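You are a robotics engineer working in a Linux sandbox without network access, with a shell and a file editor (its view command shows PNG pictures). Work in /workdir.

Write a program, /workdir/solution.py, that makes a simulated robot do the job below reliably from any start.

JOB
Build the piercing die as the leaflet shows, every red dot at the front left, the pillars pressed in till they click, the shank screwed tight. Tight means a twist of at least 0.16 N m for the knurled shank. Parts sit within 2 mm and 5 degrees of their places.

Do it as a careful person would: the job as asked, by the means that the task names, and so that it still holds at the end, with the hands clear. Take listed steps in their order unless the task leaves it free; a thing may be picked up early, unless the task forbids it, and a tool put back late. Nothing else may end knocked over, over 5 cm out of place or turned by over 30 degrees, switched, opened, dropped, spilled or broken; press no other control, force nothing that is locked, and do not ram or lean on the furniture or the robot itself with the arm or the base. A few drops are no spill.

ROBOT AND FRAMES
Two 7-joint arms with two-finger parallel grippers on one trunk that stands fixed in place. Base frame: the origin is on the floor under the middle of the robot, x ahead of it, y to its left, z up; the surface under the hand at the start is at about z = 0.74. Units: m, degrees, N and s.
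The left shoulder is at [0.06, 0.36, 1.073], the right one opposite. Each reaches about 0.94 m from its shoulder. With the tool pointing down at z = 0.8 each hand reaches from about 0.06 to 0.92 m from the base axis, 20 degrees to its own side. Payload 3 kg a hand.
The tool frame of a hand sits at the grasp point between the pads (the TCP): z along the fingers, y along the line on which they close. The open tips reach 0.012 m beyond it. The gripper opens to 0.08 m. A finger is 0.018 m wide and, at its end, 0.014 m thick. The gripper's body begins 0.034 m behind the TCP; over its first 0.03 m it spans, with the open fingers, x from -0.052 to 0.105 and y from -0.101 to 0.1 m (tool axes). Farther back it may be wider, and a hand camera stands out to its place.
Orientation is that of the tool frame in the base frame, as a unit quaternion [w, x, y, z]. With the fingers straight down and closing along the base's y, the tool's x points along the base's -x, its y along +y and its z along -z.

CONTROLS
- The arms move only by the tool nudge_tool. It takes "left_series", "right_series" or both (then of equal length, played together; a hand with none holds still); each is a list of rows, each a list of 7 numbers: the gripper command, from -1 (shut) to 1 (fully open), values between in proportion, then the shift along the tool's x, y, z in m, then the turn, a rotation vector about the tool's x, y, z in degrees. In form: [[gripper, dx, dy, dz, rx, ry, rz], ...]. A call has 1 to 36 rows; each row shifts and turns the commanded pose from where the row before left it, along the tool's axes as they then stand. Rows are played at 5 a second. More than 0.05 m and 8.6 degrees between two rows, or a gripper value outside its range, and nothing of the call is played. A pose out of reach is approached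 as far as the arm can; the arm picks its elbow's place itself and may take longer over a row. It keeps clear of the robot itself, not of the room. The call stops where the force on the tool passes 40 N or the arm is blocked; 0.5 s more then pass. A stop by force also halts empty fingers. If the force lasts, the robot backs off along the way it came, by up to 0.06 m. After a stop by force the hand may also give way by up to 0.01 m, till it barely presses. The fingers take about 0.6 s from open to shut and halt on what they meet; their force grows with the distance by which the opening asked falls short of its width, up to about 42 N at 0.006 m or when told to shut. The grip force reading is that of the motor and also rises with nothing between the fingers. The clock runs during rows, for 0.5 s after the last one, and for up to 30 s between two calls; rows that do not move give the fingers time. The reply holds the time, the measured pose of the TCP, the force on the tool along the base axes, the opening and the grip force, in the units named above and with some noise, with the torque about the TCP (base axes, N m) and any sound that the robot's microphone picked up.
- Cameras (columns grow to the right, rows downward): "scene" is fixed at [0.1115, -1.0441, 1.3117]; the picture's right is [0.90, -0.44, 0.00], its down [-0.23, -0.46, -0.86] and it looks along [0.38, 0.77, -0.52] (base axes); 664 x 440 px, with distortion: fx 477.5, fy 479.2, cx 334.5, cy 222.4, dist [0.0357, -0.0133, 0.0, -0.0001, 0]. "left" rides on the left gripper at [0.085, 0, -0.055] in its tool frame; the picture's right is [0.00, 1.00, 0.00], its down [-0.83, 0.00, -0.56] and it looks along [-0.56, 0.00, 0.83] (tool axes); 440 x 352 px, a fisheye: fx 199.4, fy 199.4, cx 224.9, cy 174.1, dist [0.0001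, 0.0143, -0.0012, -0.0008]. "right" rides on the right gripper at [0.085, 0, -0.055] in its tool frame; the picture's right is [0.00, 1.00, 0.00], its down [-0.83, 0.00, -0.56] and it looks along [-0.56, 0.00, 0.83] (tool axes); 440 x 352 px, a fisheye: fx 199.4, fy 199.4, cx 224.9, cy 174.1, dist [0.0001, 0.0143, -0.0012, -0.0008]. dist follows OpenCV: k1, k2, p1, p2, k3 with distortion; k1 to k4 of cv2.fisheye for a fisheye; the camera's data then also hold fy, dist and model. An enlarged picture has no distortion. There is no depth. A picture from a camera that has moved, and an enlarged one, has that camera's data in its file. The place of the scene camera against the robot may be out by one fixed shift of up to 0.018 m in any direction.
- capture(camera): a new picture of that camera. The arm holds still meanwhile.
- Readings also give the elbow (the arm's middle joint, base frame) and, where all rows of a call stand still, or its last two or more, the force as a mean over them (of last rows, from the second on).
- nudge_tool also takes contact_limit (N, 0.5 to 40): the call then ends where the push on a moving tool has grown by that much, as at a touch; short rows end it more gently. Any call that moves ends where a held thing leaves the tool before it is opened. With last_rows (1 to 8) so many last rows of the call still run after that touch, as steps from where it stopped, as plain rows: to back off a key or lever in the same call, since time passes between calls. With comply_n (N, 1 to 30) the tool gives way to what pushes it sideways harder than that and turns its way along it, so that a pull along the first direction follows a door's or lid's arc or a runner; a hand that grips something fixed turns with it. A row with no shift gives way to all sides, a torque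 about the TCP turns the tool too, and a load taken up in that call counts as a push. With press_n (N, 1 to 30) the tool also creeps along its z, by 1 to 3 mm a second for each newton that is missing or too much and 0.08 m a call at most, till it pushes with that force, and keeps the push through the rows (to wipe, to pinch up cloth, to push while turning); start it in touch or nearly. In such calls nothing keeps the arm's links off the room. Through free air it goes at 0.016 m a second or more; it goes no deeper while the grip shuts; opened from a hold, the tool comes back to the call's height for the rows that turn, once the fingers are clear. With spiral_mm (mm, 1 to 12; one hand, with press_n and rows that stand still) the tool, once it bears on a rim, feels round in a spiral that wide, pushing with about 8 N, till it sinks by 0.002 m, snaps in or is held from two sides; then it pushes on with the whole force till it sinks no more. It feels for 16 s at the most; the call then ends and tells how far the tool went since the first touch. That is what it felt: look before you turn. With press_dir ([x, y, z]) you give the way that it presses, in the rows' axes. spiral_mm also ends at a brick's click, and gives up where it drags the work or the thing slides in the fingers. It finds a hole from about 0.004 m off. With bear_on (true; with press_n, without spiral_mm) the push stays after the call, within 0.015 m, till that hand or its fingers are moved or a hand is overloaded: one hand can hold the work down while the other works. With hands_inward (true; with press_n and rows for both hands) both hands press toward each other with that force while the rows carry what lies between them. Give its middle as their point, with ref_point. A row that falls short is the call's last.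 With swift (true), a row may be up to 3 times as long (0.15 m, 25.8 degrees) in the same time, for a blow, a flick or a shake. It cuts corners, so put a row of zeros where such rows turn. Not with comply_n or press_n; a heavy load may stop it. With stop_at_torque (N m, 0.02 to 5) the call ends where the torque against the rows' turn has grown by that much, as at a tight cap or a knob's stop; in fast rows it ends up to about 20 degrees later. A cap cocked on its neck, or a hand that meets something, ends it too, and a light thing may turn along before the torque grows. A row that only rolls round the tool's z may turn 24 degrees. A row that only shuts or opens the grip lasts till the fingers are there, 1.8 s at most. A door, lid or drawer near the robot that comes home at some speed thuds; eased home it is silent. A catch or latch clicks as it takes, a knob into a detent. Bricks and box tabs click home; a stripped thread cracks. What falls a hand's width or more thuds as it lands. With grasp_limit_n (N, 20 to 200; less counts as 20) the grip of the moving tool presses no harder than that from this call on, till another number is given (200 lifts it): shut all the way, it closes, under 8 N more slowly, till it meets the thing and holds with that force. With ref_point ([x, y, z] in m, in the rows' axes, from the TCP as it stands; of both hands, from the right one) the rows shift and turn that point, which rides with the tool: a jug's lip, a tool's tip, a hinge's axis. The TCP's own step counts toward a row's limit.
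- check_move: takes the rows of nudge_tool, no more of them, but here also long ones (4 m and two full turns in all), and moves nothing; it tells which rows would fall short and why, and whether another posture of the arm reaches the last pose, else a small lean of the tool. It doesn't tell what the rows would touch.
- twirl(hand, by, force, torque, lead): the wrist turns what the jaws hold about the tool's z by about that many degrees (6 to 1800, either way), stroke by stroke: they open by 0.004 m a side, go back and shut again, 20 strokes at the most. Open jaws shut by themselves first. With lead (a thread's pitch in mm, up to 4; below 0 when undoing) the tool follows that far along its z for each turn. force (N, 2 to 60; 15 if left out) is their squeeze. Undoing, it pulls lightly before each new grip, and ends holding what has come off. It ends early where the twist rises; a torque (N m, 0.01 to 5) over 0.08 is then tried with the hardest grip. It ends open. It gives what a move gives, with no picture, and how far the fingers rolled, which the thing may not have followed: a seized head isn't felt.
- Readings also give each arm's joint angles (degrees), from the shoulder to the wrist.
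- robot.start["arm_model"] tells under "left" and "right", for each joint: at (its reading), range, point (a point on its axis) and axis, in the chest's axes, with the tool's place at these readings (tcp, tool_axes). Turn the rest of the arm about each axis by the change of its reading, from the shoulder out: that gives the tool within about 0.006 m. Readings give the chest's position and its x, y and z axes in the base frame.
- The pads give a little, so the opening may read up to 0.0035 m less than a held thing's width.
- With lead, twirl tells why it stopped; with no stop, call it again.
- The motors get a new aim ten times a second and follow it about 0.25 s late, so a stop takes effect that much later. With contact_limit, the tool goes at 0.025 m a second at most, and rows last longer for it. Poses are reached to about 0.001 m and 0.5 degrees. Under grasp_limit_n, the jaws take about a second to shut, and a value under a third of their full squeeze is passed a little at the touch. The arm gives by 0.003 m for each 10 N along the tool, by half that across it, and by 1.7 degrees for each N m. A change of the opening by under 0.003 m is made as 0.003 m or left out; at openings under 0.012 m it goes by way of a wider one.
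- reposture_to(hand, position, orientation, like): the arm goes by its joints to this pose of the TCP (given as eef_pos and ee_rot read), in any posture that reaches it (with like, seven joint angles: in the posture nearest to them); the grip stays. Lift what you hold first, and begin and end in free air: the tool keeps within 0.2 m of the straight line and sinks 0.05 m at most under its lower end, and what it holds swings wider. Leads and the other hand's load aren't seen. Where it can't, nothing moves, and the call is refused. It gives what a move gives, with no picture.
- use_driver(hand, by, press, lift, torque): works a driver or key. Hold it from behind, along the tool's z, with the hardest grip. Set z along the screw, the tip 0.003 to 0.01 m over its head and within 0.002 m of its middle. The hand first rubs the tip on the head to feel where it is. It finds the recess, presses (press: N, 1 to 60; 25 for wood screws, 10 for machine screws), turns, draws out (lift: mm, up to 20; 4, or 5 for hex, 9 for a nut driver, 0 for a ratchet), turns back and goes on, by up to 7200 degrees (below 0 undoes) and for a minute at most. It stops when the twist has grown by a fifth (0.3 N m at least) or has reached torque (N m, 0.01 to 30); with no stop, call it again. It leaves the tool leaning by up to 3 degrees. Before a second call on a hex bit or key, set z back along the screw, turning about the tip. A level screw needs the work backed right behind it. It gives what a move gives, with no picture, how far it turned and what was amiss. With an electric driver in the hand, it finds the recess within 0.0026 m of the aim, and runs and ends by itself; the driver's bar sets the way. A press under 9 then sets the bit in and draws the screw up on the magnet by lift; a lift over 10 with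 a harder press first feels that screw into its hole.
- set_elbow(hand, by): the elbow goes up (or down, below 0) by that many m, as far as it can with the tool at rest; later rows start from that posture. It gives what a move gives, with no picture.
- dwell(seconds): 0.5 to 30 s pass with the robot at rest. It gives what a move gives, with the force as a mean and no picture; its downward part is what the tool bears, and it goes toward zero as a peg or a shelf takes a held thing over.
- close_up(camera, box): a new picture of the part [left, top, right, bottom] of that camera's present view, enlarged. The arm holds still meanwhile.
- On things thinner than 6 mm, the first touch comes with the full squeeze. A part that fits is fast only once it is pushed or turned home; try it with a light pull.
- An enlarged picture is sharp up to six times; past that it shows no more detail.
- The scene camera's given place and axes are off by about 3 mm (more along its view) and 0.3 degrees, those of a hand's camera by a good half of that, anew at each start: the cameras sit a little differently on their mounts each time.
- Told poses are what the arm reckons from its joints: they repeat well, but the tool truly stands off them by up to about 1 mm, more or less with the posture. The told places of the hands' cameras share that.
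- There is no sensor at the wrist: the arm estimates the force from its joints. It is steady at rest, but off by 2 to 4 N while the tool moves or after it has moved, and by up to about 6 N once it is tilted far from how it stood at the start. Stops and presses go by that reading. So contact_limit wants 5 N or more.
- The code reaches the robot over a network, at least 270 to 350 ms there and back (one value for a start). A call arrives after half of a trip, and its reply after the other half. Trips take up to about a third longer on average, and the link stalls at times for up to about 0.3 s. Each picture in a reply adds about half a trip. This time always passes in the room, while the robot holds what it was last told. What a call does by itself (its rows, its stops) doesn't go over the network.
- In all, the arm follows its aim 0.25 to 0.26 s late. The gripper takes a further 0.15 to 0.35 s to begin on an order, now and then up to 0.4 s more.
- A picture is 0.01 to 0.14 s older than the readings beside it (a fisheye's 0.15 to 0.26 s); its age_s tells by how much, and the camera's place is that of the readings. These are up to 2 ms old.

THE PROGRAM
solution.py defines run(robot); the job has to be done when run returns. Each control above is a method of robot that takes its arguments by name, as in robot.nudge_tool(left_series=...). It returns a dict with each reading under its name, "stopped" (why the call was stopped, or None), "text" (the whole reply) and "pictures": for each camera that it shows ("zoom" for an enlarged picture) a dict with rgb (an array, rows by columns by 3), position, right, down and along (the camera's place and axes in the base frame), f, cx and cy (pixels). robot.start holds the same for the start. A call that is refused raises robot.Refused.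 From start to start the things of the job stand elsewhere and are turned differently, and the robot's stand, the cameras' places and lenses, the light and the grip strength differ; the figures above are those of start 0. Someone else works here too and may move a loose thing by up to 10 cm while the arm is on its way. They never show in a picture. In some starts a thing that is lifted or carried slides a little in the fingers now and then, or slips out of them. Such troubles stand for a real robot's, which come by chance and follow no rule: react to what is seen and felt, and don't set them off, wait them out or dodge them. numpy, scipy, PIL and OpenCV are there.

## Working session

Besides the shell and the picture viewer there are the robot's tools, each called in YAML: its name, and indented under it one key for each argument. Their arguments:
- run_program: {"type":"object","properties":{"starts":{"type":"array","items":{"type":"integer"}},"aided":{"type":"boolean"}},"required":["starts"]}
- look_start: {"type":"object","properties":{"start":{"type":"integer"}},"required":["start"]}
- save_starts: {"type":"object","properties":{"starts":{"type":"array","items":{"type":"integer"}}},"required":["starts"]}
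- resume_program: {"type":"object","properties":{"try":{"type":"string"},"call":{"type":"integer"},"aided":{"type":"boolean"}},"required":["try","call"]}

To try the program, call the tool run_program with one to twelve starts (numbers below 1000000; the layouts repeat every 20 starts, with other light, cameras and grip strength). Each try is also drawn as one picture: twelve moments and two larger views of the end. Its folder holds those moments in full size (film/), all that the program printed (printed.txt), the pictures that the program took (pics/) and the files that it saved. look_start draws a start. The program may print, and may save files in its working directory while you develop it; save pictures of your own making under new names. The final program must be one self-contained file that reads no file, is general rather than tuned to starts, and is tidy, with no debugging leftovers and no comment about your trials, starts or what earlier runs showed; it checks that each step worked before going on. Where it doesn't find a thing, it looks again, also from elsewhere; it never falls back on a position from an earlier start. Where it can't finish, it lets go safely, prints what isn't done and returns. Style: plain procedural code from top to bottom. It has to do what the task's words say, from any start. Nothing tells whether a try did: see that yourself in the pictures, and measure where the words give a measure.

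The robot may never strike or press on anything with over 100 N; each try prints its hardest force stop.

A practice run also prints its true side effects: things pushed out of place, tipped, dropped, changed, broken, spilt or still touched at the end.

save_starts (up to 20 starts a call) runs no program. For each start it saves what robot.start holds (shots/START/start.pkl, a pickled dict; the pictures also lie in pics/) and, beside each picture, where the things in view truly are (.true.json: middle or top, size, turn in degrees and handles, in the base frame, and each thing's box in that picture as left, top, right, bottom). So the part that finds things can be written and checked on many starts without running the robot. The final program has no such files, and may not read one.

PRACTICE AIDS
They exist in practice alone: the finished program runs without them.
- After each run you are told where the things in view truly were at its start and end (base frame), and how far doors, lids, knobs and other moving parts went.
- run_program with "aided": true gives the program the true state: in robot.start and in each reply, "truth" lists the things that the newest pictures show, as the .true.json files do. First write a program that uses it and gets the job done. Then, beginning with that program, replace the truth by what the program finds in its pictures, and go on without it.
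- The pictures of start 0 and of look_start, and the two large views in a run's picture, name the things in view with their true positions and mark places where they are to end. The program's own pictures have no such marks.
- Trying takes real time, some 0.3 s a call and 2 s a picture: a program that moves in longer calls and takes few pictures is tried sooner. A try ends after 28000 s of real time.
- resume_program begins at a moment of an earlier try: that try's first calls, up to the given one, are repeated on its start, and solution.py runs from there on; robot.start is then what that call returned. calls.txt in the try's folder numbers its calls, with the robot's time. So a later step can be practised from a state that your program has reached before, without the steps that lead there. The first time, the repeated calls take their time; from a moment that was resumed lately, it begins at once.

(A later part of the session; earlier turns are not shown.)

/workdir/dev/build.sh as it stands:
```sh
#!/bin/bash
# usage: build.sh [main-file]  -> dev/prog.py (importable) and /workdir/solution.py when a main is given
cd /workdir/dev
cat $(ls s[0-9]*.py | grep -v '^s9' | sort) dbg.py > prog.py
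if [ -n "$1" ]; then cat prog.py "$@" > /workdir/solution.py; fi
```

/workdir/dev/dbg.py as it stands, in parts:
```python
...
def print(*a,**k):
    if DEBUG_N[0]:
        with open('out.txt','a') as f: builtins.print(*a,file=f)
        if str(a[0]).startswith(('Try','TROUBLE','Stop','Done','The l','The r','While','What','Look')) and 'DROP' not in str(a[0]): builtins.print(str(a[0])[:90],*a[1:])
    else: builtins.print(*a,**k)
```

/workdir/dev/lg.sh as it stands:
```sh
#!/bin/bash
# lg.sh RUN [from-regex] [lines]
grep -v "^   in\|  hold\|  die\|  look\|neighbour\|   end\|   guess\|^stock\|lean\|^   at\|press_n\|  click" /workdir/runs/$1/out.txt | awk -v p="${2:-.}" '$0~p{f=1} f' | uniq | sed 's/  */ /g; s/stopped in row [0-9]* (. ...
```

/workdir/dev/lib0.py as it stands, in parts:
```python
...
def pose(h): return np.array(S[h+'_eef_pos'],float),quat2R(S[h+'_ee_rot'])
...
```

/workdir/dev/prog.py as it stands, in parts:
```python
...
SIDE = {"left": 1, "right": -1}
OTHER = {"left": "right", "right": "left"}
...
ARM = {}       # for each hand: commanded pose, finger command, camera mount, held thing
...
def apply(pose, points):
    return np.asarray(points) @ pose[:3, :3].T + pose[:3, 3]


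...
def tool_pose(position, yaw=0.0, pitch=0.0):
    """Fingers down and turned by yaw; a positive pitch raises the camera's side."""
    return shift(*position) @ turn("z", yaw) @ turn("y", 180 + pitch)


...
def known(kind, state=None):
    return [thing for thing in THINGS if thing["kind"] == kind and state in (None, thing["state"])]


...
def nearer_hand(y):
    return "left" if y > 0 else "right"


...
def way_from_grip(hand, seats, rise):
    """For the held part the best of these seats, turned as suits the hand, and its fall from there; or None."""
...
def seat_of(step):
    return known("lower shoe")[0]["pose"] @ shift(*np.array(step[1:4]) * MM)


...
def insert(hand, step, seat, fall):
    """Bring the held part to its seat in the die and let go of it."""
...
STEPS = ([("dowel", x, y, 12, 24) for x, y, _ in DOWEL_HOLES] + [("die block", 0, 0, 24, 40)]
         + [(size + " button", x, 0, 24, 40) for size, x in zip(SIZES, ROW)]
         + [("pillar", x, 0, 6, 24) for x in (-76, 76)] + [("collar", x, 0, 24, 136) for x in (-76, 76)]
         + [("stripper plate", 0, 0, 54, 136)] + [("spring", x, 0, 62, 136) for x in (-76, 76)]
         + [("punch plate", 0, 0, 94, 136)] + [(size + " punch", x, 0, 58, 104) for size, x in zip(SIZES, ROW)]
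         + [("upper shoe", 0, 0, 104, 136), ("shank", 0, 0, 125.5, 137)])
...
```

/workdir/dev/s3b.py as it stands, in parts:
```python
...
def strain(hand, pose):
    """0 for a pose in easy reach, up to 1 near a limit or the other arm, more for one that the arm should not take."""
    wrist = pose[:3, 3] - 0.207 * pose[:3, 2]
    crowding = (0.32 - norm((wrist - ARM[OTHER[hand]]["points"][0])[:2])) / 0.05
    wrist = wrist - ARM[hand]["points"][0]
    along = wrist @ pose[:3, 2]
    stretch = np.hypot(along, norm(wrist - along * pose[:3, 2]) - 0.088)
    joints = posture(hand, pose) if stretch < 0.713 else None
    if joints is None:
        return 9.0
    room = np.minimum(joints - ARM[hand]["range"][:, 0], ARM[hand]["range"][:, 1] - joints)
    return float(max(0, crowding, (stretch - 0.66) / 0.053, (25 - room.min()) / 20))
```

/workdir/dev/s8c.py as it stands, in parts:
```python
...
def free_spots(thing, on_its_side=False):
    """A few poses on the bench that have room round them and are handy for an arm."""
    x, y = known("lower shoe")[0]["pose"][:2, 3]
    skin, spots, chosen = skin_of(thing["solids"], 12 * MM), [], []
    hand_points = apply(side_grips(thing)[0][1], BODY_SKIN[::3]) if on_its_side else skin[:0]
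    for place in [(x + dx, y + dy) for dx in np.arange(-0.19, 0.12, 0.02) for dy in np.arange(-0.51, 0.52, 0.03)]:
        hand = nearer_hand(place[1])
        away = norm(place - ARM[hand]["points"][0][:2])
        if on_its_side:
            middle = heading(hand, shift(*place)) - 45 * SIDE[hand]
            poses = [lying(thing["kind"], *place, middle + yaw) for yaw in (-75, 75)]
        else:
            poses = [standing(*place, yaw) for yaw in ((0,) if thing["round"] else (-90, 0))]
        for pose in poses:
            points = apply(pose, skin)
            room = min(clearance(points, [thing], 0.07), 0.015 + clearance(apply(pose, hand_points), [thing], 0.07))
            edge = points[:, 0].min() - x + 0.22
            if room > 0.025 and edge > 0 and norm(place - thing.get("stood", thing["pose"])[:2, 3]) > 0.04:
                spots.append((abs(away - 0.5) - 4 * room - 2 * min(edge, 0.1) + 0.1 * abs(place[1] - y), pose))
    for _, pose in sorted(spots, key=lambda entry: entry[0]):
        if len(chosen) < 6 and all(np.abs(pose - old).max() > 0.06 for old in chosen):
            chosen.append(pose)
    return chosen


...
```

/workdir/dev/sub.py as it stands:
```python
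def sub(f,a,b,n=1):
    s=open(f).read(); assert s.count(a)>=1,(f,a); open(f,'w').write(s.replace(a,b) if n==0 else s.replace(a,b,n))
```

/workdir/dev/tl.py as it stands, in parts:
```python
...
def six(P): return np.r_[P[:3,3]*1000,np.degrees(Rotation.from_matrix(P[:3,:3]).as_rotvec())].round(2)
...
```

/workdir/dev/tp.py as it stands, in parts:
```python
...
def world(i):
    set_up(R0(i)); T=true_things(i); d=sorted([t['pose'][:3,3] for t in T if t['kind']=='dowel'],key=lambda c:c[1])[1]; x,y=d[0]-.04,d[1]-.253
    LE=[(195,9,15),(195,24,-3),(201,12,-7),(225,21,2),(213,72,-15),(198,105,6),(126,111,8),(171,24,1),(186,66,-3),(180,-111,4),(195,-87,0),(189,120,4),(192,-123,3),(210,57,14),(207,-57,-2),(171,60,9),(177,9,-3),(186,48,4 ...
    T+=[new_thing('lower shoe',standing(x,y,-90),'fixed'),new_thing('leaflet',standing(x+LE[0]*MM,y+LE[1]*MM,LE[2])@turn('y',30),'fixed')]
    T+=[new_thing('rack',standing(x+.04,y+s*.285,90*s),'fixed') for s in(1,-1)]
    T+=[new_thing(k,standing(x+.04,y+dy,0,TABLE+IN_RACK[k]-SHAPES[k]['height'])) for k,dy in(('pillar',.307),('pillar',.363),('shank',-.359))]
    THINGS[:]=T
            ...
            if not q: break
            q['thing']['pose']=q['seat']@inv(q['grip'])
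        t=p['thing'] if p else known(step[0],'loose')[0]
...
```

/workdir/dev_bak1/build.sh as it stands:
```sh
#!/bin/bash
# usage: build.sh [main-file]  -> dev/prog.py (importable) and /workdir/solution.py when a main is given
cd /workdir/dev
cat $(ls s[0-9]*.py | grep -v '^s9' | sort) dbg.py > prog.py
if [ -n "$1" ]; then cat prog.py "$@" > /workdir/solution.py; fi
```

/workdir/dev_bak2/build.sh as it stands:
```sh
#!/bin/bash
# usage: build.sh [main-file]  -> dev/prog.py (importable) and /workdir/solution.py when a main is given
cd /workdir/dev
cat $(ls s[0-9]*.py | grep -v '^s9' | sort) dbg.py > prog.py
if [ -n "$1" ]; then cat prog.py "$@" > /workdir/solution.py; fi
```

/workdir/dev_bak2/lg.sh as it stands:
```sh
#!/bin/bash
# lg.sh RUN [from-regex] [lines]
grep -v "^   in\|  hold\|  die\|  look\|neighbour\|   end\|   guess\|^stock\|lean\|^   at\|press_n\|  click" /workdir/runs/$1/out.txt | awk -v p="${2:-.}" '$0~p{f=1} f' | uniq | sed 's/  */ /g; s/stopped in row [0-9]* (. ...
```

```bash
cd /workdir/dev; cat s7b.py
```

```text
# ---------------------------------------------------------------- finding a thing that was moved or has fallen

def terrain(points, ball=0.0):
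    """How high a ball's lowest point comes to rest at each point, on the bench or on what stands there."""
    heights = np.full(len(points), TABLE)
    for thing in THINGS:
        near = (np.abs(points[:, :2] - thing["pose"][:2, 3]) < 1.2 * thing["radius"] + ball).all(1)
        if thing["state"] != "held" and thing["pose"][2, 2] > 0.95 and near.any():
            own = apply(inv(thing["pose"]), np.c_[points[near, :2], np.full(near.sum(), thing["pose"][2, 3])])
            for x, y, _, high, a, b in thing["solids"]:
                gap = np.maximum(distance_to([(x, y, -1, 1, a, b)], own), 0)
                top = thing["pose"][2, 3] + high + np.sqrt(np.maximum(ball ** 2 - gap ** 2, 0)) - ball
                heights[near] = np.maximum(heights[near], np.where(gap <= ball, top, TABLE))
    return heights


def tinted(picture, own):
    """Two masks: where the picture has the thing's colour, and where no other known thing could account for that."""
    colour = own["colour"]
    if colour in picture:
        return picture[colour]
    red, _, blue = np.moveaxis(hues(picture), 2, 0)
    low, high = TINTS[colour]
    telling = blank(picture)
    for thing in (thing for thing in THINGS if thing is not own):
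        alike = TINTS[thing.get("colour", colour)] == TINTS[colour]
        for solid in thing["solids"] + np.array([0, 0, 0, 1, 1.5, 0]) * MM:
            if alike:
                paint_out(picture, telling, apply(thing["pose"], skin_of([solid], max(solid[4:].max() / 3, 5 * MM))))
        if not alike and thing.get("colour") == "blue":
            corners = corners_of(thing)[:8]
            for wall in ((0, 1, 2, 3), (4, 5, 6, 7), (0, 1, 4, 5), (2, 3, 6, 7)):
                middle = corners[list(wall)].mean(0)
                facing = (picture["pose"][:3, 3] - middle) @ (middle - middle_of(thing)) > 0
                rim = corners[list(wall if facing else wall[1::2])]
                paint_out(picture, telling, np.vstack([around(corner, 2 * MM) for corner in rim]))
        for x, y, radius in thing.get("holes", []):
            paint_out(picture, telling, apply(thing["pose"], ring(radius + 1, thing["height"] / MM, x, y)[:, :3]))
    mask = np.float32((blue - red > low) & (blue - red < high)) * telling
    mask = cv2.morphologyEx(cv2.morphologyEx(mask, cv2.MORPH_OPEN, np.ones((3, 3))), cv2.MORPH_CLOSE, np.ones((5, 5)))
    picture[colour] = mask, telling
    return mask, telling


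def resting_place(picture, pixel, height):
    """Where a point that shows at this pixel would be, if it is this high over what lies under it."""
    ray = np.vstack([onto_plane(picture, pixel, TABLE + height + z * MM) for z in range(140, -1, -2)])
    return ray[np.argmax(ray[:, 2] < terrain(ray) + height + MM)]


def marks_of(thing, picture):
    """The pixels where the thing may show, each with its doubtfulness: stray red dots, or patches of its colour and size."""
    if not (thing["round"] or thing["overturned"]):
        dots = [project(picture, apply(other["pose"], other["dot"])) for other in THINGS if "dot" in other]
        return [(0, pixel) for pixel in red_dots(picture) if all(norm(pixel - dot) > 6 for dot in dots)]
    marks, mask, length = [], tinted(picture, thing)[0], max(thing["height"], 2 * thing["radius"])
    _, _, stats, middles = cv2.connectedComponentsWithStats(np.uint8(mask))
    for (left, top, width, height, area), pixel in zip(stats[1:], middles[1:]):
        scale = picture["f"] / apply(inv(picture["pose"]), onto_plane(picture, pixel, TABLE))[0, 2]
        share = area / (scale ** 2 * thing["width"] * length)
        inside = min(left, top) > 0 and left + width < mask.shape[1] and top + height < mask.shape[0]
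        if inside and 0.1 < share < 3 and max(width, height) < 1.5 * scale * (length + thing["width"]):
            marks.append((0.15 * abs(np.log(share / 0.9)) + 0.12 * thing["overturned"], pixel))
    return marks


def stray_places(thing, pictures):
    """The places where the thing may be, each with its doubtfulness."""
    places = []
    for picture in pictures:
        for doubt, pixel in marks_of(thing, picture):
            place = resting_place(picture, pixel, thing["radius" if thing["round"] else "height"])
            if in_sight(picture, place[None], others=known("leaflet"))[0]:
                places.append((doubt, place))
    for plate in THINGS:
        if thing["round"] and "dot" in plate and TINTS[plate["colour"]] == TINTS[thing["colour"]]:
            places += [(0.4, apply(plate["pose"], [x * (plate["radius"] - 0.03), 0, plate["height"] + thing["radius"]]))
                       for x in np.linspace(-1, 1, int(plate["radius"] / 0.02))]
    return places


def overlap(thing, pictures):
    """How well the round thing's outline agrees with the patch of its colour: 0 to 1, a half if that tells nothing."""
    shares = []
    for picture in pictures:
        outside, (mask, telling) = blank(picture), tinted(picture, thing)
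        for solid in thing["solids"]:
            paint_out(picture, outside, apply(thing["pose"], skin_of([solid], 4 * MM)))
        inside, patch = 1 - outside, mask * (cv2.erode(outside, np.ones((25, 25))) == 0)
        untold = (inside * (1 - telling)).sum()
        shares.append(((patch * inside).sum() + 0.5 * untold) / (np.maximum(patch, inside).sum() + 1))
    return float(np.mean(shares))


def at_rest(thing, poses, yaw):
    """These poses of a part that lies toward yaw, raised and tilted so that they rest on what is under them."""
    reach = max(thing["height"] / 2 - 0.7 * thing["radius"], MM)
    along = np.array([np.cos(np.radians(yaw)), np.sin(np.radians(yaw)), 0])
    steps = np.linspace(0.05, 1, int(reach / 0.008) + 2) * reach
    middles = poses[:, :3, 3] + poses[:, :3, 2] * thing["height"] / 2
    back, front = (terrain((middles[:, None] + side * steps[:, None] * along).reshape(-1, 3), thing["radius"] - 2.5 * MM)
                   .reshape(len(poses), -1) - TABLE for side in (-1, 1))
    slopes = ((front[:, None] - back[..., None]) / (steps + steps[:, None])).reshape(len(poses), -1)
    rises = np.repeat(back, len(steps), 1) + slopes * np.repeat(steps, len(steps))
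    best = np.arange(len(poses)), rises.argmax(1)
    tilts = Rotation.from_rotvec(np.arctan(slopes[best])[:, None] * np.cross(along, UP)).as_matrix()
    rested = poses.copy()
    rested[:, :3, :3] = tilts @ poses[:, :3, :3]
    rested[:, :3, 3] = middles + rises[best][:, None] * UP - rested[:, :3, 2] * thing["height"] / 2
    return rested


def upright_guesses(thing, pictures, place):
    """The likeliest poses of a round thing that stands near a place, or has sunk into a hole there."""
    reach, step = 18 * MM + thing["height"] / 2, 1.2 * MM + thing["height"] / 100
    upright = grid_poses(standing(*place[:2]), reach, step)
    foot = ring(0.85 * thing["solids"][0, 4] / MM, 0)[::4, :3]
    upright[:, 2, 3] = np.max([terrain(upright[:, :3, 3] + point) for point in foot], axis=0)
    holes = [apply(other["pose"], [x * MM, y * MM, other["height"]]) for other in THINGS
             for x, y, radius in other.get("bores", []) if radius * MM > thing["solids"][0, 4]]
    sunk = [shift(*hole[:2], z) for hole in holes if norm((hole - place)[:2]) < reach
            for z in np.arange(TABLE, hole[2], 2 * MM)]
    found = []
    for poses in (upright, np.array(sunk).reshape(-1, 4, 4)):
        for other in THINGS:
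            if other["round"] and other["radius"] > thing["bore"]:
                poses = poses[norm(poses[:, :2, 3] - middle_of(other)[:2], axis=1) > other["radius"]]
        if len(poses):
            best_pose(thing, pictures, poses, step, ())
            found.append(thing["pose"])
    return found


def lying_guesses(thing, pictures, place):
    """The likeliest poses of a round thing that lies near a place."""
    reach, step = 18 * MM + thing["height"] / 4, 1.2 * MM + thing["height"] / 100
    rated = []
    for yaw in np.arange(0, 360 if len(thing["solids"]) > 1 else 180, np.degrees(3 * step / (thing["height"] + 0.01))):
        level = grid_poses(lying(thing["kind"], *place[:2], yaw), reach, step)
        rested = at_rest(thing, level, yaw)
        for poses in filter(len, (level, rested[np.abs(rested - level).max((1, 2)) > MM])):
            rated.append((best_pose(thing, pictures, poses, step, ()), thing["pose"]))
    return [pose for _, pose in sorted(rated, key=lambda entry: -entry[0])[:5]]


def slid_guesses(thing, pictures):
    """A lying thing's pose, and the likeliest ones along the same line with its top at either end."""
    found, reach = [thing["pose"]], thing["height"] / 2.5
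    for pose in (found[0], flipped(thing, found[0])):
        best_pose(thing, pictures, np.array([pose @ shift(z=z) for z in np.arange(-reach, reach, 0.4 * MM)]), 0.7 * MM)
        found.append(thing["pose"])
    return found


def flat_guesses(thing, pictures, place):
    """The likeliest poses of a plate whose mark is near a place, level on the bench or propped on something."""
    anchor = np.array([0, 0, thing["solids"][0, 2:4].mean()]) if thing["overturned"] else thing["dot"]
    marks = [(norm(pixel - project(picture, place)), picture, pixel)
             for picture in pictures for _, pixel in marks_of(thing, picture)]
    _, picture, pixel = min(marks, key=lambda entry: entry[0], default=(0, pictures[0], project(pictures[0], place)))
    found = []
    for heights, pitches, rolls in (((0, 24, 136), (0,), (0,)), (range(0, 49, 8), range(-16, 17, 8), range(-24, 25, 12))):
        rated = []
        for height, pitch, roll in product(heights, pitches, rolls):
            point = onto_plane(picture, pixel, TABLE + anchor[2] + height * MM)[0]
            poses = np.array([shift(*point) @ turn("z", yaw) for yaw in np.arange(0, 360, 1.2)])
            poses = poses @ turn("y", pitch) @ turn("x", roll) @ shift(*-anchor)
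            rated.append((best_pose(thing, pictures, poses, 2.5 * MM), thing["pose"]))
        for _, pose in sorted(rated, key=lambda entry: -entry[0])[:3]:
            best_pose(thing, pictures, grid_poses(pose, 12 * MM if thing["overturned"] else 0, 1.5 * MM), 1.5 * MM)
            found.append(thing["pose"])
    return found


def flipped(thing, pose):
    return pose @ shift(z=thing["height"]) @ turn("x", 180)


def settle(thing):
    """Take a thing that is all but level, on the bench or on something, to be just so."""
    middle, axis = middle_of(thing), thing["pose"][:3, 2]
    floor = terrain(middle[None])[0]
    if is_lying(thing):
        rest = lying(thing["kind"], *middle[:2], np.degrees(np.arctan2(axis[1], axis[0])), floor)
    else:
        rest = standing(*middle[:2], yaw_of(thing["pose"]), floor)
    miss = apply(rest, [0, 0, thing["height"] / 2])[2] - middle[2]
    slant = norm(rest[:3, 2] - axis) * max(thing["height"] / 2, thing["radius"])
    if -3.5 * MM < miss < (10 if is_lying(thing) else 3.5) * MM and slant < 2.5 * MM:
        thing["pose"] = rest


def rate_poses(thing, pictures, poses, play):
    """Fit the thing from each of the poses and leave it at the best. Returns how good that is."""
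    rated = []
    for pose in poses:
        thing["pose"] = pose
        for near in (2.5 * MM, 1.2 * MM):
            score = fit([thing], pictures, play, pivot=shift(*middle_of(thing)), reach=near)
        shown = np.mean([len(edges_in(picture, thing)) for picture in pictures]) / len(thing["edges"])
        score, cover = score * min(shown / 0.4, 1), overlap(thing, pictures) if thing["round"] else 0.5
        cover = cover if is_lying(thing) or thing["colour"] != "steel" else min(2 * cover, 0.6)
        rated.append((score * (0.5 + cover) + max(cover - 0.6, 0), thing["pose"]))
        print("   guess", round(score, 2), round(cover, 2), (middle_of(thing) * 1000).round(1), thing["pose"][:3, 2].round(2))  # DEBUG
    score, thing["pose"] = max(rated, key=lambda entry: entry[0])
    return score


def pose_near(thing, pictures, place):
    """Give the thing its likeliest pose near a place. Returns how good that is."""
    play = [2, 2, 2, 3, 3, 3]
    if thing["round"]:
        rate_poses(thing, pictures, lying_guesses(thing, pictures, place), play)
        poses = slid_guesses(thing, pictures) + upright_guesses(thing, pictures, place)
    else:
        poses = flat_guesses(thing, pictures, place)
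    score = rate_poses(thing, pictures, poses, play)
    settle(thing)
    return score


def inspect(thing, place, former=None):
    """Look closely at a place from three sides. Returns how surely the thing is there, and gives it the pose."""
    hand, pictures = nearer_hand(place[1]), []
    reach = thing["height"] / 2 + 0.04 if thing["round"] else thing["radius"] * 2
    for ahead, aside in ((0.02, -0.08), (-0.11, 0), (0.02, 0.08)):
        go_above(hand, place[0] + ahead, place[1] + aside)
        pictures.append(photo(hand, around(place, reach)))
    if former is not None:
        score = rate_poses(thing, pictures, [former], [2, 2, 0, 0, 0, 0])
    else:
        score = pose_near(thing, pictures, place)
    DEBUG_mark("inspect " + thing["kind"], thing); DEBUG_LOG[-1]["place"] = place  # DEBUG
    print("  inspect", (place * 1000).round(), round(score, 2), READ["time"])  # DEBUG
    return score


def search(thing):
    """Find a lost thing again: in its seat or rack, then round where it was last seen, then on the whole bench."""
    former = thing.pop("seat", thing.get("stood") if thing["kind"] in IN_RACK else None)
    forms = [face_up(thing)] + ([] if thing["round"] else [face_down(thing)])
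    last, best = middle_of(thing), (0.0, None)
    if former is not None:
        best = inspect(forms[0], apply(former, [0, 0, thing["height"] / 2]), former), dict(forms[0])
    rounds = [last[:2]], around(last, 0.13)[:, :2], bench_places(0.0), bench_places(0.1)
    for places, enough, limit in zip(rounds, (0.48, 0.48, 0.42, 0.38), (0.4, 0.6, 1.5, 1.5)):
        if best[0] > enough:
            break
        pictures, tried = sweep(places), []
        strays = [(doubt + norm(place - last), place, form) for form in forms for doubt, place in stray_places(form, pictures)]
        for doubt, place, form in sorted(strays, key=lambda entry: entry[0]):
            if best[0] < 0.48 and doubt < limit and len(tried) < 7 and is_at_hand(place) \
                    and all(norm(place - old) > 0.02 for old in tried):
                tried.append(place)
                best = max(best, (inspect(form, place), dict(form)), key=lambda entry: entry[0])
    if best[0] > 0.34:
        thing.update(best[1])
        regain(thing)
    else:
        thing["sought"] = True
    print("  search", thing["kind"], round(best[0], 2), DEBUG_six(thing["pose"]), "over" * thing["overturned"])  # DEBUG
```

```bash
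cd /workdir/dev; ./build.sh; sed -i "s|q\['thing'\]\['pose'\]=q\['seat'\]@inv(q\['grip'\])|q['thing']['pose']=free_spots(q['thing'])[0]|" tp.py; export OMP_NUM_THREADS=1; (timeout 560 python3 tp.py "range(0,20,2)" 9 > /tmp/tp0.txt 2>&1 &) ; timeout 560 python3 tp.py "range(1,20,2)" 9 > /tmp/tp1.txt 2>&1; sleep 10; cat /tmp/tp0.txt /tmp/tp1.txt | cut -c1-150
```

```text
0 time 66
2 time 53
4 time 53
6 time 69
8 spring [ 0.26 -0.39] right cost 14.2 grip [ 0.   0.  30.4] pitch 40 yaw -43 gap 48
8 time 108
10 time 55
12 collar [0.82 0.2 ] left cost 10.0 grip [ 0.   0.  24.2] pitch -32 yaw -21 gap 48
12 stripper plate aside ('stripper plate', 'left cost 1.2 grip [ 0.  0. 13.] pitch -0 yaw 13 gap 68')
12 stripper plate aside ('stripper plate', 'left cost 1.2 grip [ 0.  0. 13.] pitch -0 yaw -90 gap 68')
12 stripper plate aside ('stripper plate', 'left cost 1.2 grip [ 0.  0. 13.] pitch -0 yaw -90 gap 68')
12 stripper plate aside ('stripper plate', 'left cost 1.2 grip [ 0.  0. 13.] pitch -0 yaw -90 gap 68')
12 stripper plate [0.58 0.26] None
12 time 101
1 die block [0.55 0.04] right cost 13.0 grip [ 0.   0.  25.1] pitch 8 yaw 93 gap 60
1 time 66
3 time 66
5 time 54
7 collar [0.85 0.22] left cost 10.0 grip [ 0.   0.  24.2] pitch -32 yaw -21 gap 48
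7 time 86
9 time 66
11 punch plate aside ('large punch', 'right cost 0.0 grip [ 0.  0. 50.] pitch -0 yaw -16 gap 38')
11 punch plate aside ('medium punch', 'right cost 0.2 grip [ 0.  0. 50.] pitch -0 yaw -31 gap 36')
```

```bash
cd /workdir/dev; export OMP_NUM_THREADS=1; pkill -f tp.py; (timeout 560 python3 tp.py "range(14,20,2)" 9 > /tmp/tp0.txt 2>&1 &) ; timeout 560 python3 tp.py "range(11,20,2)" 9 > /tmp/tp1.txt 2>&1; cat /tmp/tp0.txt /tmp/tp1.txt | cut -c1-150
```

```text
14 time 60
16 time 60
18 time 63
11 punch plate aside ('large punch', 'right cost 0.0 grip [ 0.  0. 50.] pitch -0 yaw -16 gap 38')
11 punch plate aside ('medium punch', 'right cost 0.2 grip [ 0.  0. 50.] pitch -0 yaw -31 gap 36')
11 punch plate aside ('upper shoe', 'right cost 1.2 grip [ 0.  0. 20.] pitch -0 yaw 88 gap 72')
11 punch plate aside ('punch plate', 'right cost 14.7 grip [-33.   0.  18.] pitch 40 yaw -88 gap 68')
11 punch plate [ 0.43 -0.44] None
11 time 279
13 time 71
15 time 53
17 time 43
19 punch plate [ 0.32 -0.44] right cost 13.2 grip [11.   0.  17.9] pitch -32 yaw 91 gap 68
19 time 60
```

```bash
cd /workdir/dev; cat > /tmp/t12.py <<'E'
import sys; sys.path.insert(0,'/workdir/dev')
from tp import *
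for i in range(20):
    world(i); print(i, known('lower shoe')[0]['pose'][:2,3].round(3), end=' | ')
    for step in (STEPS[0],STEPS[1],STEPS[10],STEPS[17]):
        s=seat_of(step)
        print([round(min(strain('left',tool_pose(s[:3,3]+[0,0,z],yaw,p)) for yaw in (-90,90) for p in (0,)),2) for z in (0.02,0.13)],end=' ')
    print()
E
OMP_NUM_THREADS=1 python3 /tmp/t12.py; grep -h "^take" /workdir/runs/*_start{12,32,52,212,312,412,131,311,401,101}/out.txt 2>/dev/null | head -5; grep -n "408" -r /dev/null; ./lg.sh 028_start408 "take spring" 30
```

```text
0 [ 0.525 -0.24 ] | [0.0, 0.0] [9.0, 9.0] [0.25, 0.26] [0.21, 0.37] 
1 [ 0.575 -0.19 ] | [0.0, 0.0] [9.0, 0.89] [0.15, 0.15] [0.11, 0.27] 
2 [ 0.575 -0.19 ] | [0.0, 0.0] [9.0, 0.89] [0.15, 0.15] [0.11, 0.27] 
3 [ 0.625 -0.29 ] | [9.0, 9.0] [9.0, 9.0] [9.0, 9.0] [9.0, 9.0] 
4 [ 0.625 -0.14 ] | [0.0, 0.0] [0.98, 0.87] [0.16, 0.17] [0.12, 0.29] 
5 [ 0.675 -0.24 ] | [9.0, 9.0] [9.0, 9.0] [9.0, 9.0] [9.0, 9.0] 
6 [ 0.525 -0.29 ] | [0.26, 0.14] [9.0, 9.0] [9.0, 9.0] [0.97, 9.0] 
7 [ 0.675 -0.19 ] | [0.82, 0.7] [9.0, 9.0] [9.0, 9.0] [9.0, 9.0] 
8 [ 0.475 -0.09 ] | [0.0, 0.0] [0.0, 0.0] [0.0, 0.0] [0.0, 0.0] 
9 [ 0.475 -0.24 ] | [0.0, 0.0] [0.61, 0.5] [0.0, 0.0] [0.0, 0.0] 
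10 [ 0.625 -0.24 ] | [0.76, 0.65] [9.0, 9.0] [9.0, 9.0] [9.0, 9.0] 
11 [ 0.525 -0.14 ] | [0.0, 0.0] [0.0, 0.0] [0.0, 0.0] [0.0, 0.0] 
12 [ 0.675 -0.19 ] | [0.81, 0.7] [9.0, 9.0] [9.0, 9.0] [9.0, 9.0] 
13 [ 0.525 -0.29 ] | [0.26, 0.14] [9.0, 9.0] [9.0, 9.0] [0.97, 9.0] 
14 [ 0.625 -0.14 ] | [0.0, 0.0] [0.98, 0.87] [0.16, 0.17] [0.12, 0.29] 
15 [ 0.575 -0.14 ] | [0.0, 0.0] [0.32, 0.2] [0.0, 0.0] [0.0, 0.0] 
16 [ 0.525 -0.09 ] | [0.0, 0.0] [0.0, 0.0] [0.0, 0.0] [0.0, 0.0] 
17 [ 0.575 -0.09 ] | [0.0, 0.0] [0.0, 0.0] [0.0, 0.0] [0.0, 0.0] 
18 [ 0.575 -0.24 ] | [0.12, 0.0] [9.0, 9.0] [0.85, 0.85] [0.81, 0.97] 
19 [ 0.475 -0.24 ] | [0.0, 0.0] [0.61, 0.49] [0.0, 0.0] [0.0, 0.0] 
take dowel right cost 2.9 grip [ 0.  0. 24.] pitch -0 yaw 30 gap 30 t=152 pic 40
take dowel right cost 4.2 grip [ 0.   0.  24.1] pitch -8 yaw 45 gap 30 t=239 pic 52
take dowel right cost 12.8 grip [-9.2  0.  14. ] pitch -80 yaw -47 gap 18 t=288 pic 62
take dowel right cost 0.0 grip [-7.8  0.   4. ] pitch -90 yaw 42 gap 30 t=323 pic 67
take dowel right cost 0.3 grip [ 0.  0. 24.] pitch -0 yaw 45 gap 30 t=382 pic 74
take spring right cost 1.3 grip [ 0. 0. 22.] pitch -0 yaw -60 gap 48 t=1531 pic 224
 ripple 85 0.492
put ('spring', -76, 0, 62, 136) right 45 0.02 1564.3 228
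 after spring 0.4 [ 1.45 -0.94 -3.6 ]
take spring left cost 7.0 grip [ 0. 0. 30.1] pitch -8 yaw -75 gap 48 t=1612 pic 234
 short: ow 8 (row 8: the arm would meet the other arm; short by 0.024 m and 1.0 degrees) | right_eef_pos: [0.3596, -0.6009, 1.0985] | right_force: [-0
 short: ow 2 (row 2: the arm would meet the other arm; short by 0.02 m and 0.0 degrees) | right_eef_pos: [0.3595, -0.601, 1.0985] | right_force: [0.0,
Trying again, as the left hand was stopped on its way: it fell short.
 short: w 1 (row 1: the arm would meet the other arm; short by 0.02 m and 0.0 degrees) | right_eef_pos: [0.3595, -0.6009, 1.0985] | right_force: [0.0,
take spring left cost 7.0 grip [ 0. 0. 30.1] pitch -8 yaw -75 gap 48 t=1643 pic 234
 short: 1 (row 1: the arm would meet the other arm; short by 0.005 m and 0.0 degrees) | right_eef_pos: [0.3595, -0.6009, 1.0985] | right_force: [0.0, 
 short: w 1 (row 1: the arm would meet the other arm; short by 0.02 m and 0.0 degrees) | right_eef_pos: [0.3595, -0.6009, 1.0985] | right_force: [0.0,
Trying again, as the left hand was stopped on its way: it fell short.
 short: 1 (row 1: the arm would meet the other arm; short by 0.02 m and 0.0 degrees) | right_eef_pos: [0.3595, -0.6009, 1.0985] | right_force: [-0.1, 
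take spring left cost 7.0 grip [ 0. 0. 30.1] pitch -8 yaw -75 gap 48 t=1657 pic 234
 short: 1 (row 1: the arm would meet the other arm; short by 0.005 m and 0.0 degrees) | right_eef_pos: [0.3595, -0.6009, 1.0985] | right_force: [-0.1,
 short: w 1 (row 1: the arm would meet the other arm; short by 0.02 m and 0.0 degrees) | right_eef_pos: [0.3595, -0.6009, 1.0985] | right_force: [0.0,
Trying again, as the left hand was stopped on its way: it fell short.
 short: ow 1 (row 1: the arm would meet the other arm; short by 0.02 m and 0.0 degrees) | right_eef_pos: [0.3595, -0.601, 1.0985] | right_force: [0.0,
take spring left cost 7.0 grip [ 0. 0. 30.1] pitch -8 yaw -75 gap 48 t=1671 pic 234
 short: 1 (row 1: the arm would meet the other arm; short by 0.005 m and 0.0 degrees) | right_eef_pos: [0.3595, -0.6009, 1.0985] | right_force: [0.0, 
 short: 1 (row 1: the arm would meet the other arm; short by 0.02 m and 0.0 degrees) | right_eef_pos: [0.3595, -0.6009, 1.0985] | right_force: [-0.1, 
Trying again, as the left hand was stopped on its way: it fell short.
 short: ow 1 (row 1: the arm would meet the other arm; short by 0.02 m and 0.0 degrees) | right_eef_pos: [0.3595, -0.601, 1.0985] | right_force: [0.0,
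take spring left cost 7.0 grip [ 0. 0. 30.1] pitch -8 yaw -75 gap 48 t=1685 pic 234
 short: 1 (row 1: the arm would meet the other arm; short by 0.005 m and 0.0 degrees) | right_eef_pos: [0.3595, -0.6009, 1.0985] | right_force: [0.0, 
 short: w 1 (row 1: the arm would meet the other arm; short by 0.02 m and 0.0 degrees) | right_eef_pos: [0.3595, -0.601, 1.0985] | right_force: [-0.1,
Trying again, as the left hand was stopped on its way: it fell short.
 short: 1 (row 1: the arm would meet the other arm; short by 0.02 m and 0.0 degrees) | right_eef_pos: [0.3595, -0.6009, 1.0985] | right_force: [-0.1, 
take spring left cost 7.0 grip [ 0. 0. 30.1] pitch -8 yaw -75 gap 48 t=1700 pic 234
```

```bash
cd /workdir/dev; ls -d ../runs/*_start{11,31,111,131,211,311,12,112,212,312,8,408,19,319,9,309,18,118,418} 2>/dev/null | tr '\n' ' '; echo; for r in ../runs/*_start212; do echo $r; grep -A8 "^take stripper" $r/out.txt | grep "^take\|^set\|^put" | head; done;  for r in ../runs/*_start311 ../runs/*_start131; do echo $r; grep "^take\|^set" $r/out.txt | grep -i "left\|plate\|set"; done; grep -h "^take.* left " ../runs/02[3-8]*/out.txt | cut -d' ' -f2-7 | sort | uniq -c | sort -rn | head -40
```

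```text
../runs/007_start8 ../runs/007_start9 ../runs/008_start11 ../runs/008_start12 ../runs/008_start18 ../runs/008_start19 ../runs/021_start8 ../runs/022_start118 ../runs/023_start118 ../runs/024_start131 ../runs/026_start212 ../runs/027_start309 ../runs/027_start311 ../runs/027_start319 ../runs/028_start408 ../runs/028_start418 
../runs/026_start212
../runs/027_start311
take die block left cost 1.3 grip [ 0.  0. 14.] pitch -0 yaw -91 gap 72 t=263 pic 60
take stripper plate right cost 2.7 grip [22.  0. 13.] pitch -0 yaw -109 gap 68 t=788 pic 153
take spring left cost 2.2 grip [ 0.  0. 22.] pitch -0 yaw -60 gap 48 t=939 pic 171
take punch plate left cost 3.0 grip [11.  0. 13.] pitch -0 yaw 92 gap 68 t=1014 pic 181
../runs/024_start131
take die block left cost 1.3 grip [ 0.  0. 14.] pitch -0 yaw -91 gap 72 t=455 pic 96
set down small button [473.93 130.   740.     0.    -0.   150.  ] 780.6
      7 spring left cost 7.0 grip [
      5 pillar left cost 1.7 grip [
      4 pillar left cost 1.1 grip [
      4 pillar left cost 1.0 grip [
      3 collar left cost 2.9 grip [
      2 stripper plate left cost 3.3 grip
      2 stripper plate left cost 3.2 grip
      2 spring left cost 2.2 grip [
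      2 pillar left cost 2.7 grip [
      2 medium button left cost 1.9 grip
      2 die block left cost 1.7 grip
      2 die block left cost 1.6 grip
      2 die block left cost 1.3 grip
      2 collar left cost 4.7 grip [
      1 stripper plate left cost 6.9 grip
      1 stripper plate left cost 4.5 grip
      1 stripper plate left cost 4.0 grip
      1 stripper plate left cost 3.9 grip
      1 stripper plate left cost 3.8 grip
      1 small button left cost 2.6 grip
      1 small button left cost 1.7 grip
      1 punch plate left cost 4.9 grip
      1 punch plate left cost 3.0 grip
      1 pillar left cost 9.9 grip [
      1 pillar left cost 6.4 grip [-4.8
      1 pillar left cost 4.2 grip [-4.8
      1 pillar left cost 1.1 grip [-4.8
      1 medium button left cost 2.5 grip
      1 medium button left cost 1.8 grip
      1 large punch left cost 1.9 grip
      1 large punch left cost 1.8 grip
      1 large button left cost 4.3 grip
      1 large button left cost 1.8 grip
      1 large button left cost 1.6 grip
      1 dowel left cost 3.8 grip [
      1 dowel left cost 2.2 grip [-7.8
      1 dowel left cost 1.7 grip [-7.8
      1 dowel left cost 1.5 grip [-7.8
      1 dowel left cost 1.1 grip [-7.8
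      1 die block left cost 5.4 grip
```

look_start:
  start: 11

```text
time: 0.0
left_eef_pos: [0.4279, 0.3257, 1.0159]
left_ee_rot: [0.0, -0.001, 1.0, 0.0]
left_force: [0.0, 0.0, 0.0]
left_torque: [0.0, 0.01, 0.01]
left_width: 0.08
left_grip_force: 0.0
left_joint angles: [0.4, -27.7, 5.0, 155.1, 3.0, 52.6, 3.0]
left_elbow: [-0.014, 0.3532, 1.3911]
right_eef_pos: [0.4785, -0.0806, 1.0548]
right_ee_rot: [0.0, 0.0, 1.0, 0.0]
right_force: [0.0, 0.0, 0.1]
right_torque: [0.0, 0.0, 0.0]
right_width: 0.08
right_grip_force: 0.0
right_joint angles: [28.0, -6.6, 5.5, 128.7, 0.8, 57.8, 33.1]
right_elbow: [0.096, -0.3318, 1.396]
chest position: [0.0002, -0.0001, 1.0729]
chest axes: [[1.0, 0.0004, 0.0], [-0.0004, 1.0, 0.0], [0.0, 0.0, 1.0]]
pictures: runs/029_start11/pics/000_scene.png, runs/029_start11/pics/000_right.png, runs/029_start11/pics/000_left.png
```

View /workdir/runs/029_start11/pics/000_scene.png

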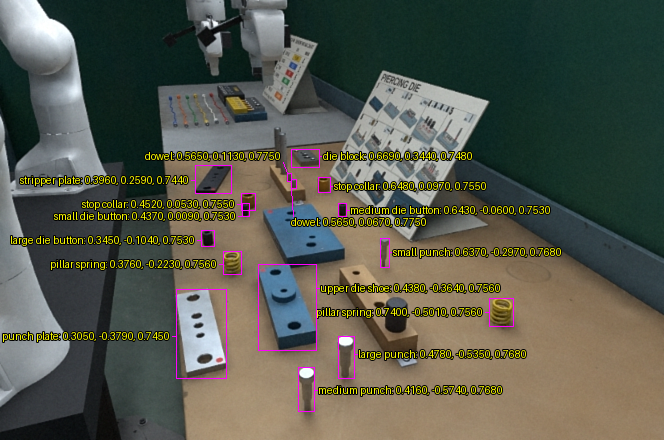

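```bash
cd /workdir/dev; ./lg.sh 026_start212 . 200 | tail -12; grep -n "take punch plate" -A3 ../runs/027_start311/out.txt | head; awk '$1>1010 && $1<1050' ../runs/027_start311/moves.txt | cut -c1-200 | head -12; awk '$1>1608 && $1<1640' ../runs/028_start408/moves.txt | cut -c1-200 | head
```

```text
 inspect [967. 122. 755.] 0.01 1856.1
 inspect [965. 163. 755.] 0.01 1865.0
 inspect [ 686. -271. 779.] 0.12 1931.3
 inspect [ 663. -274. 779.] 0.1 1941.8
 inspect [ 671. -255. 779.] 0.15 1951.8
 inspect [1013. 139. 755.] 0.01 1970.3
 inspect [1023. 95. 755.] 0.0 1979.3
 inspect [951. 104. 755.] 0.01 1988.6
 inspect [1004. 343. 755.] 0.0 1997.2
 search collar 0.18 [ 673.85 -266.86 794.5 0. 0. 0. ]
TROUBLE the collar could not be brought to its place
Done 2003.9
353:take punch plate left cost 3.0 grip [11.  0. 13.] pitch -0 yaw 92 gap 68 t=1014 pic 181
354-  look 0.68 [-1.8  -0.14  0.47  0.    0.    0.04]
355-  neighbour upper shoe 0.58 [1.1  0.54]
356-  look 0.65 [ 0.02 -0.08  0.08  0.    0.    0.  ]
1011.8 left {} err [ 0.5 -0.2 -0.4] [-0.1  0.1 -0.1] F [1.0, -1.1, -1.5] T [0.07, 0.16, 0.15] w 0.0385 q [ 40  49  15  76 -13  56  13]  {}
1014.3 left {} err [-0.1 -0.2  0.2] [-0.1  0.  -0.1] F [0.5, 0.6, -1.3] T [-0.12, 0.03, 0.05] w 0.0385 q [ 40  45  16  76 -12  61  12]  {}
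1024.5 left {} err [12.9  6.5  9.8] [ -0.2   0.3 -11.7] F [0.7, -0.8, -0.2] T [0.19, 0.16, 0.32] w 0.0683 q [  44   66   44   64  -44   65 -168]  {}
1026.4 left {} err [-0.6  0.2 -0.7] [-0.2  0.3  0. ] F [0.5, -0.7, 0.3] T [0.03, 0.05, 0.19] w 0.0683 q [  45   68   45   63  -46   65 -179]  {}
1030.7 left {'contact_limit': 12} err [0.5 0.5 0.8] [ 0.  -0.2  0.1] F [-0.2, -0.9, -0.5] T [0.08, -0.1, 0.33] w 0.0683 q [  48   74   42   59  -47   63 -180]  {}
1033.3 left {'contact_limit': 9} err [ 0.3  0.6 -0.1] [ 0.  -0.2  0.1] F [-0.1, -0.6, -0.8] T [0.14, -0.06, 0.21] w 0.0683 q [  49   76   42   57  -47   62 -180]  {}
1035.3 left {} err [0.2 0.3 0. ] [ 0.  -0.1  0. ] F [0.2, 0.2, 0.0] T [0.12, -0.15, 0.25] w 0.05 q [  49   76   42   58  -47   62 -180]  {}
1037.5 left {} err [ 0.4 -0.1 -0.6] [ 0.2 -0.3  0. ] F [-0.1, -1.6, -8.5] T [0.28, -0.02, 0.05] w 0.05 q [  47   75   44   58  -49   64 -179]  {}
1046.6 left {} err [ 0.4 -0.   1. ] [-0.1 -0.1 -0.1] F [0.1, 0.6, -7.3] T [-0.11, -0.09, 0.04] w 0.05 q [ 28  37  24  92 -18  54 -32]  {}
1047.6 left {} err [ 0.2 -0.1  1.2] [-0.1 -0.1 -0. ] F [-0.1, 0.7, -7.2] T [-0.12, -0.08, 0.08] w 0.05 q [ 27  37  24  92 -18  54 -32]  {}
1609.0 right {} err [ 0.5 -0.2 -0.3] [-0.2  0.   0.1] F [-0.5, -1.1, -1.2] T [0.08, 0.02, 0.17] w 0.0385 q [-12  26  50 128 -32  40  17]  {}
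1611.5 right {} err [-0.5 -0.   0.3] [-0.1  0.   0.1] F [1.3, 1.0, -0.5] T [-0.19, 0.27, 0.03] w 0.0385 q [-17  20  57 128 -24  44  12]  {}
1626.7 right {} err [ 0.2 -0.9 -1.5] [ 0.1  0.  -0.2] F [0.3, 0.6, -0.8] T [0.05, 0.26, 0.09] w 0.0385 q [-61 -32  20 144  11  67 -49]  {}
1634.9 left {} err [219.2 189.   64.6] [ -2.6   1.8 -14.5] F [0.0, 0.0, 1.0] T [0.02, 0.13, -0.02] w 0.0479 q [ 21  42  39  93 -33  50  11]  {}
1638.2 left {} err [36.  21.2 15.1] [-0.3  0.3 -2.2] F [-0.1, 0.4, 1.6] T [0.15, 0.13, -0.02] w 0.0479 q [ 35  70  60  71 -64  64  24]  {}
```

```bash
cd /workdir/dev; python3 - <<'E'
from sub import sub
sub('s3b.py','''    wrist = pose[:3, 3] - 0.207 * pose[:3, 2]
    crowding = (0.32 - norm((wrist - ARM[OTHER[hand]]["points"][0])[:2])) / 0.05
    wrist = wrist - ARM[hand]["points"][0]
''','''    bulk = apply(pose, [[0, 0, -0.207], [0, 0.1, -0.08], [0, -0.1, -0.08], [0.1, 0, -0.07]])
    crowding = (0.2 - min(norm((bulk - ARM[OTHER[hand]]["points"][0])[:, :2], axis=1) - [0.1, 0, 0, 0])) / 0.063
    wrist = bulk[0] - ARM[hand]["points"][0]
''')
sub('s8c.py','''    """A few poses on the bench that have room round them and are handy for an arm."""
    x, y = known("lower shoe")[0]["pose"][:2, 3]
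''','''    """A few poses on the bench that have room round them and are handy for the arms that will have to go there."""
    x, y = known("lower shoe")[0]["pose"][:2, 3]
    carrier = next((hand for hand in SIDE if ARM[hand]["held"] is thing), nearer_hand(thing["pose"][1, 3]))
''')
sub('s8c.py','''        away = norm(place - ARM[hand]["points"][0][:2])
''','''        away = {hand: norm(place - ARM[hand]["points"][0][:2]) for hand in SIDE}
        awkward = abs(away[hand] - 0.5) + 5 * max(0, away[carrier] - 0.64, away[nearer_hand(y)] - 0.64)
''')
sub('s8c.py','spots.append((abs(away - 0.5) - 4 * room','spots.append((awkward - 4 * room')
sub('tp.py',"q['thing']['pose']=free_spots(q['thing'])[0]","""a=ARM[q['hand']]; a.update(held=q['thing'],grip=inv(q['grip']),width=q['width']); q['thing']['state']='held'; q['thing']['stood']=q['thing']['pose']
            w=way_from_grip(q['hand'],free_spots(q['thing']),0.05); a['held']=None; q['thing'].update(state='loose',pose=w[0]); print('   to',six(w[0]))""")
E
./build.sh; export OMP_NUM_THREADS=1; (timeout 560 python3 tp.py "[8,12,9]" 6 > /tmp/tp0.txt 2>&1 &) ; timeout 560 python3 tp.py "[11,19,18,1]" 6 > /tmp/tp1.txt 2>&1; sleep 20; cat /tmp/tp0.txt /tmp/tp1.txt | cut -c1-150
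```

```text
8 spring [ 0.26 -0.39] left cost 10.5 grip [ 0.   0.  22.5] pitch -16 yaw -133 gap 41
8 time 78
12 collar [0.82 0.2 ] left cost 10.0 grip [ 0.   0.  24.2] pitch -32 yaw -21 gap 48
12 stripper plate aside ('stripper plate', 'left cost 1.3 grip [ 0.  0. 13.] pitch -0 yaw 13 gap 68')
   to [565.  20. 740.   0.   0.   0.]
12 time 79
9 time 50
11 time 51
19 time 55
18 time 50
1 die block [0.55 0.04] right cost 13.0 grip [ 0.   0.  25.1] pitch 8 yaw 93 gap 60
1 punch plate [ 0.42 -0.46] right cost 8.1 grip [11.  0. 15.] pitch 16 yaw -92 gap 56
1 time 51
```

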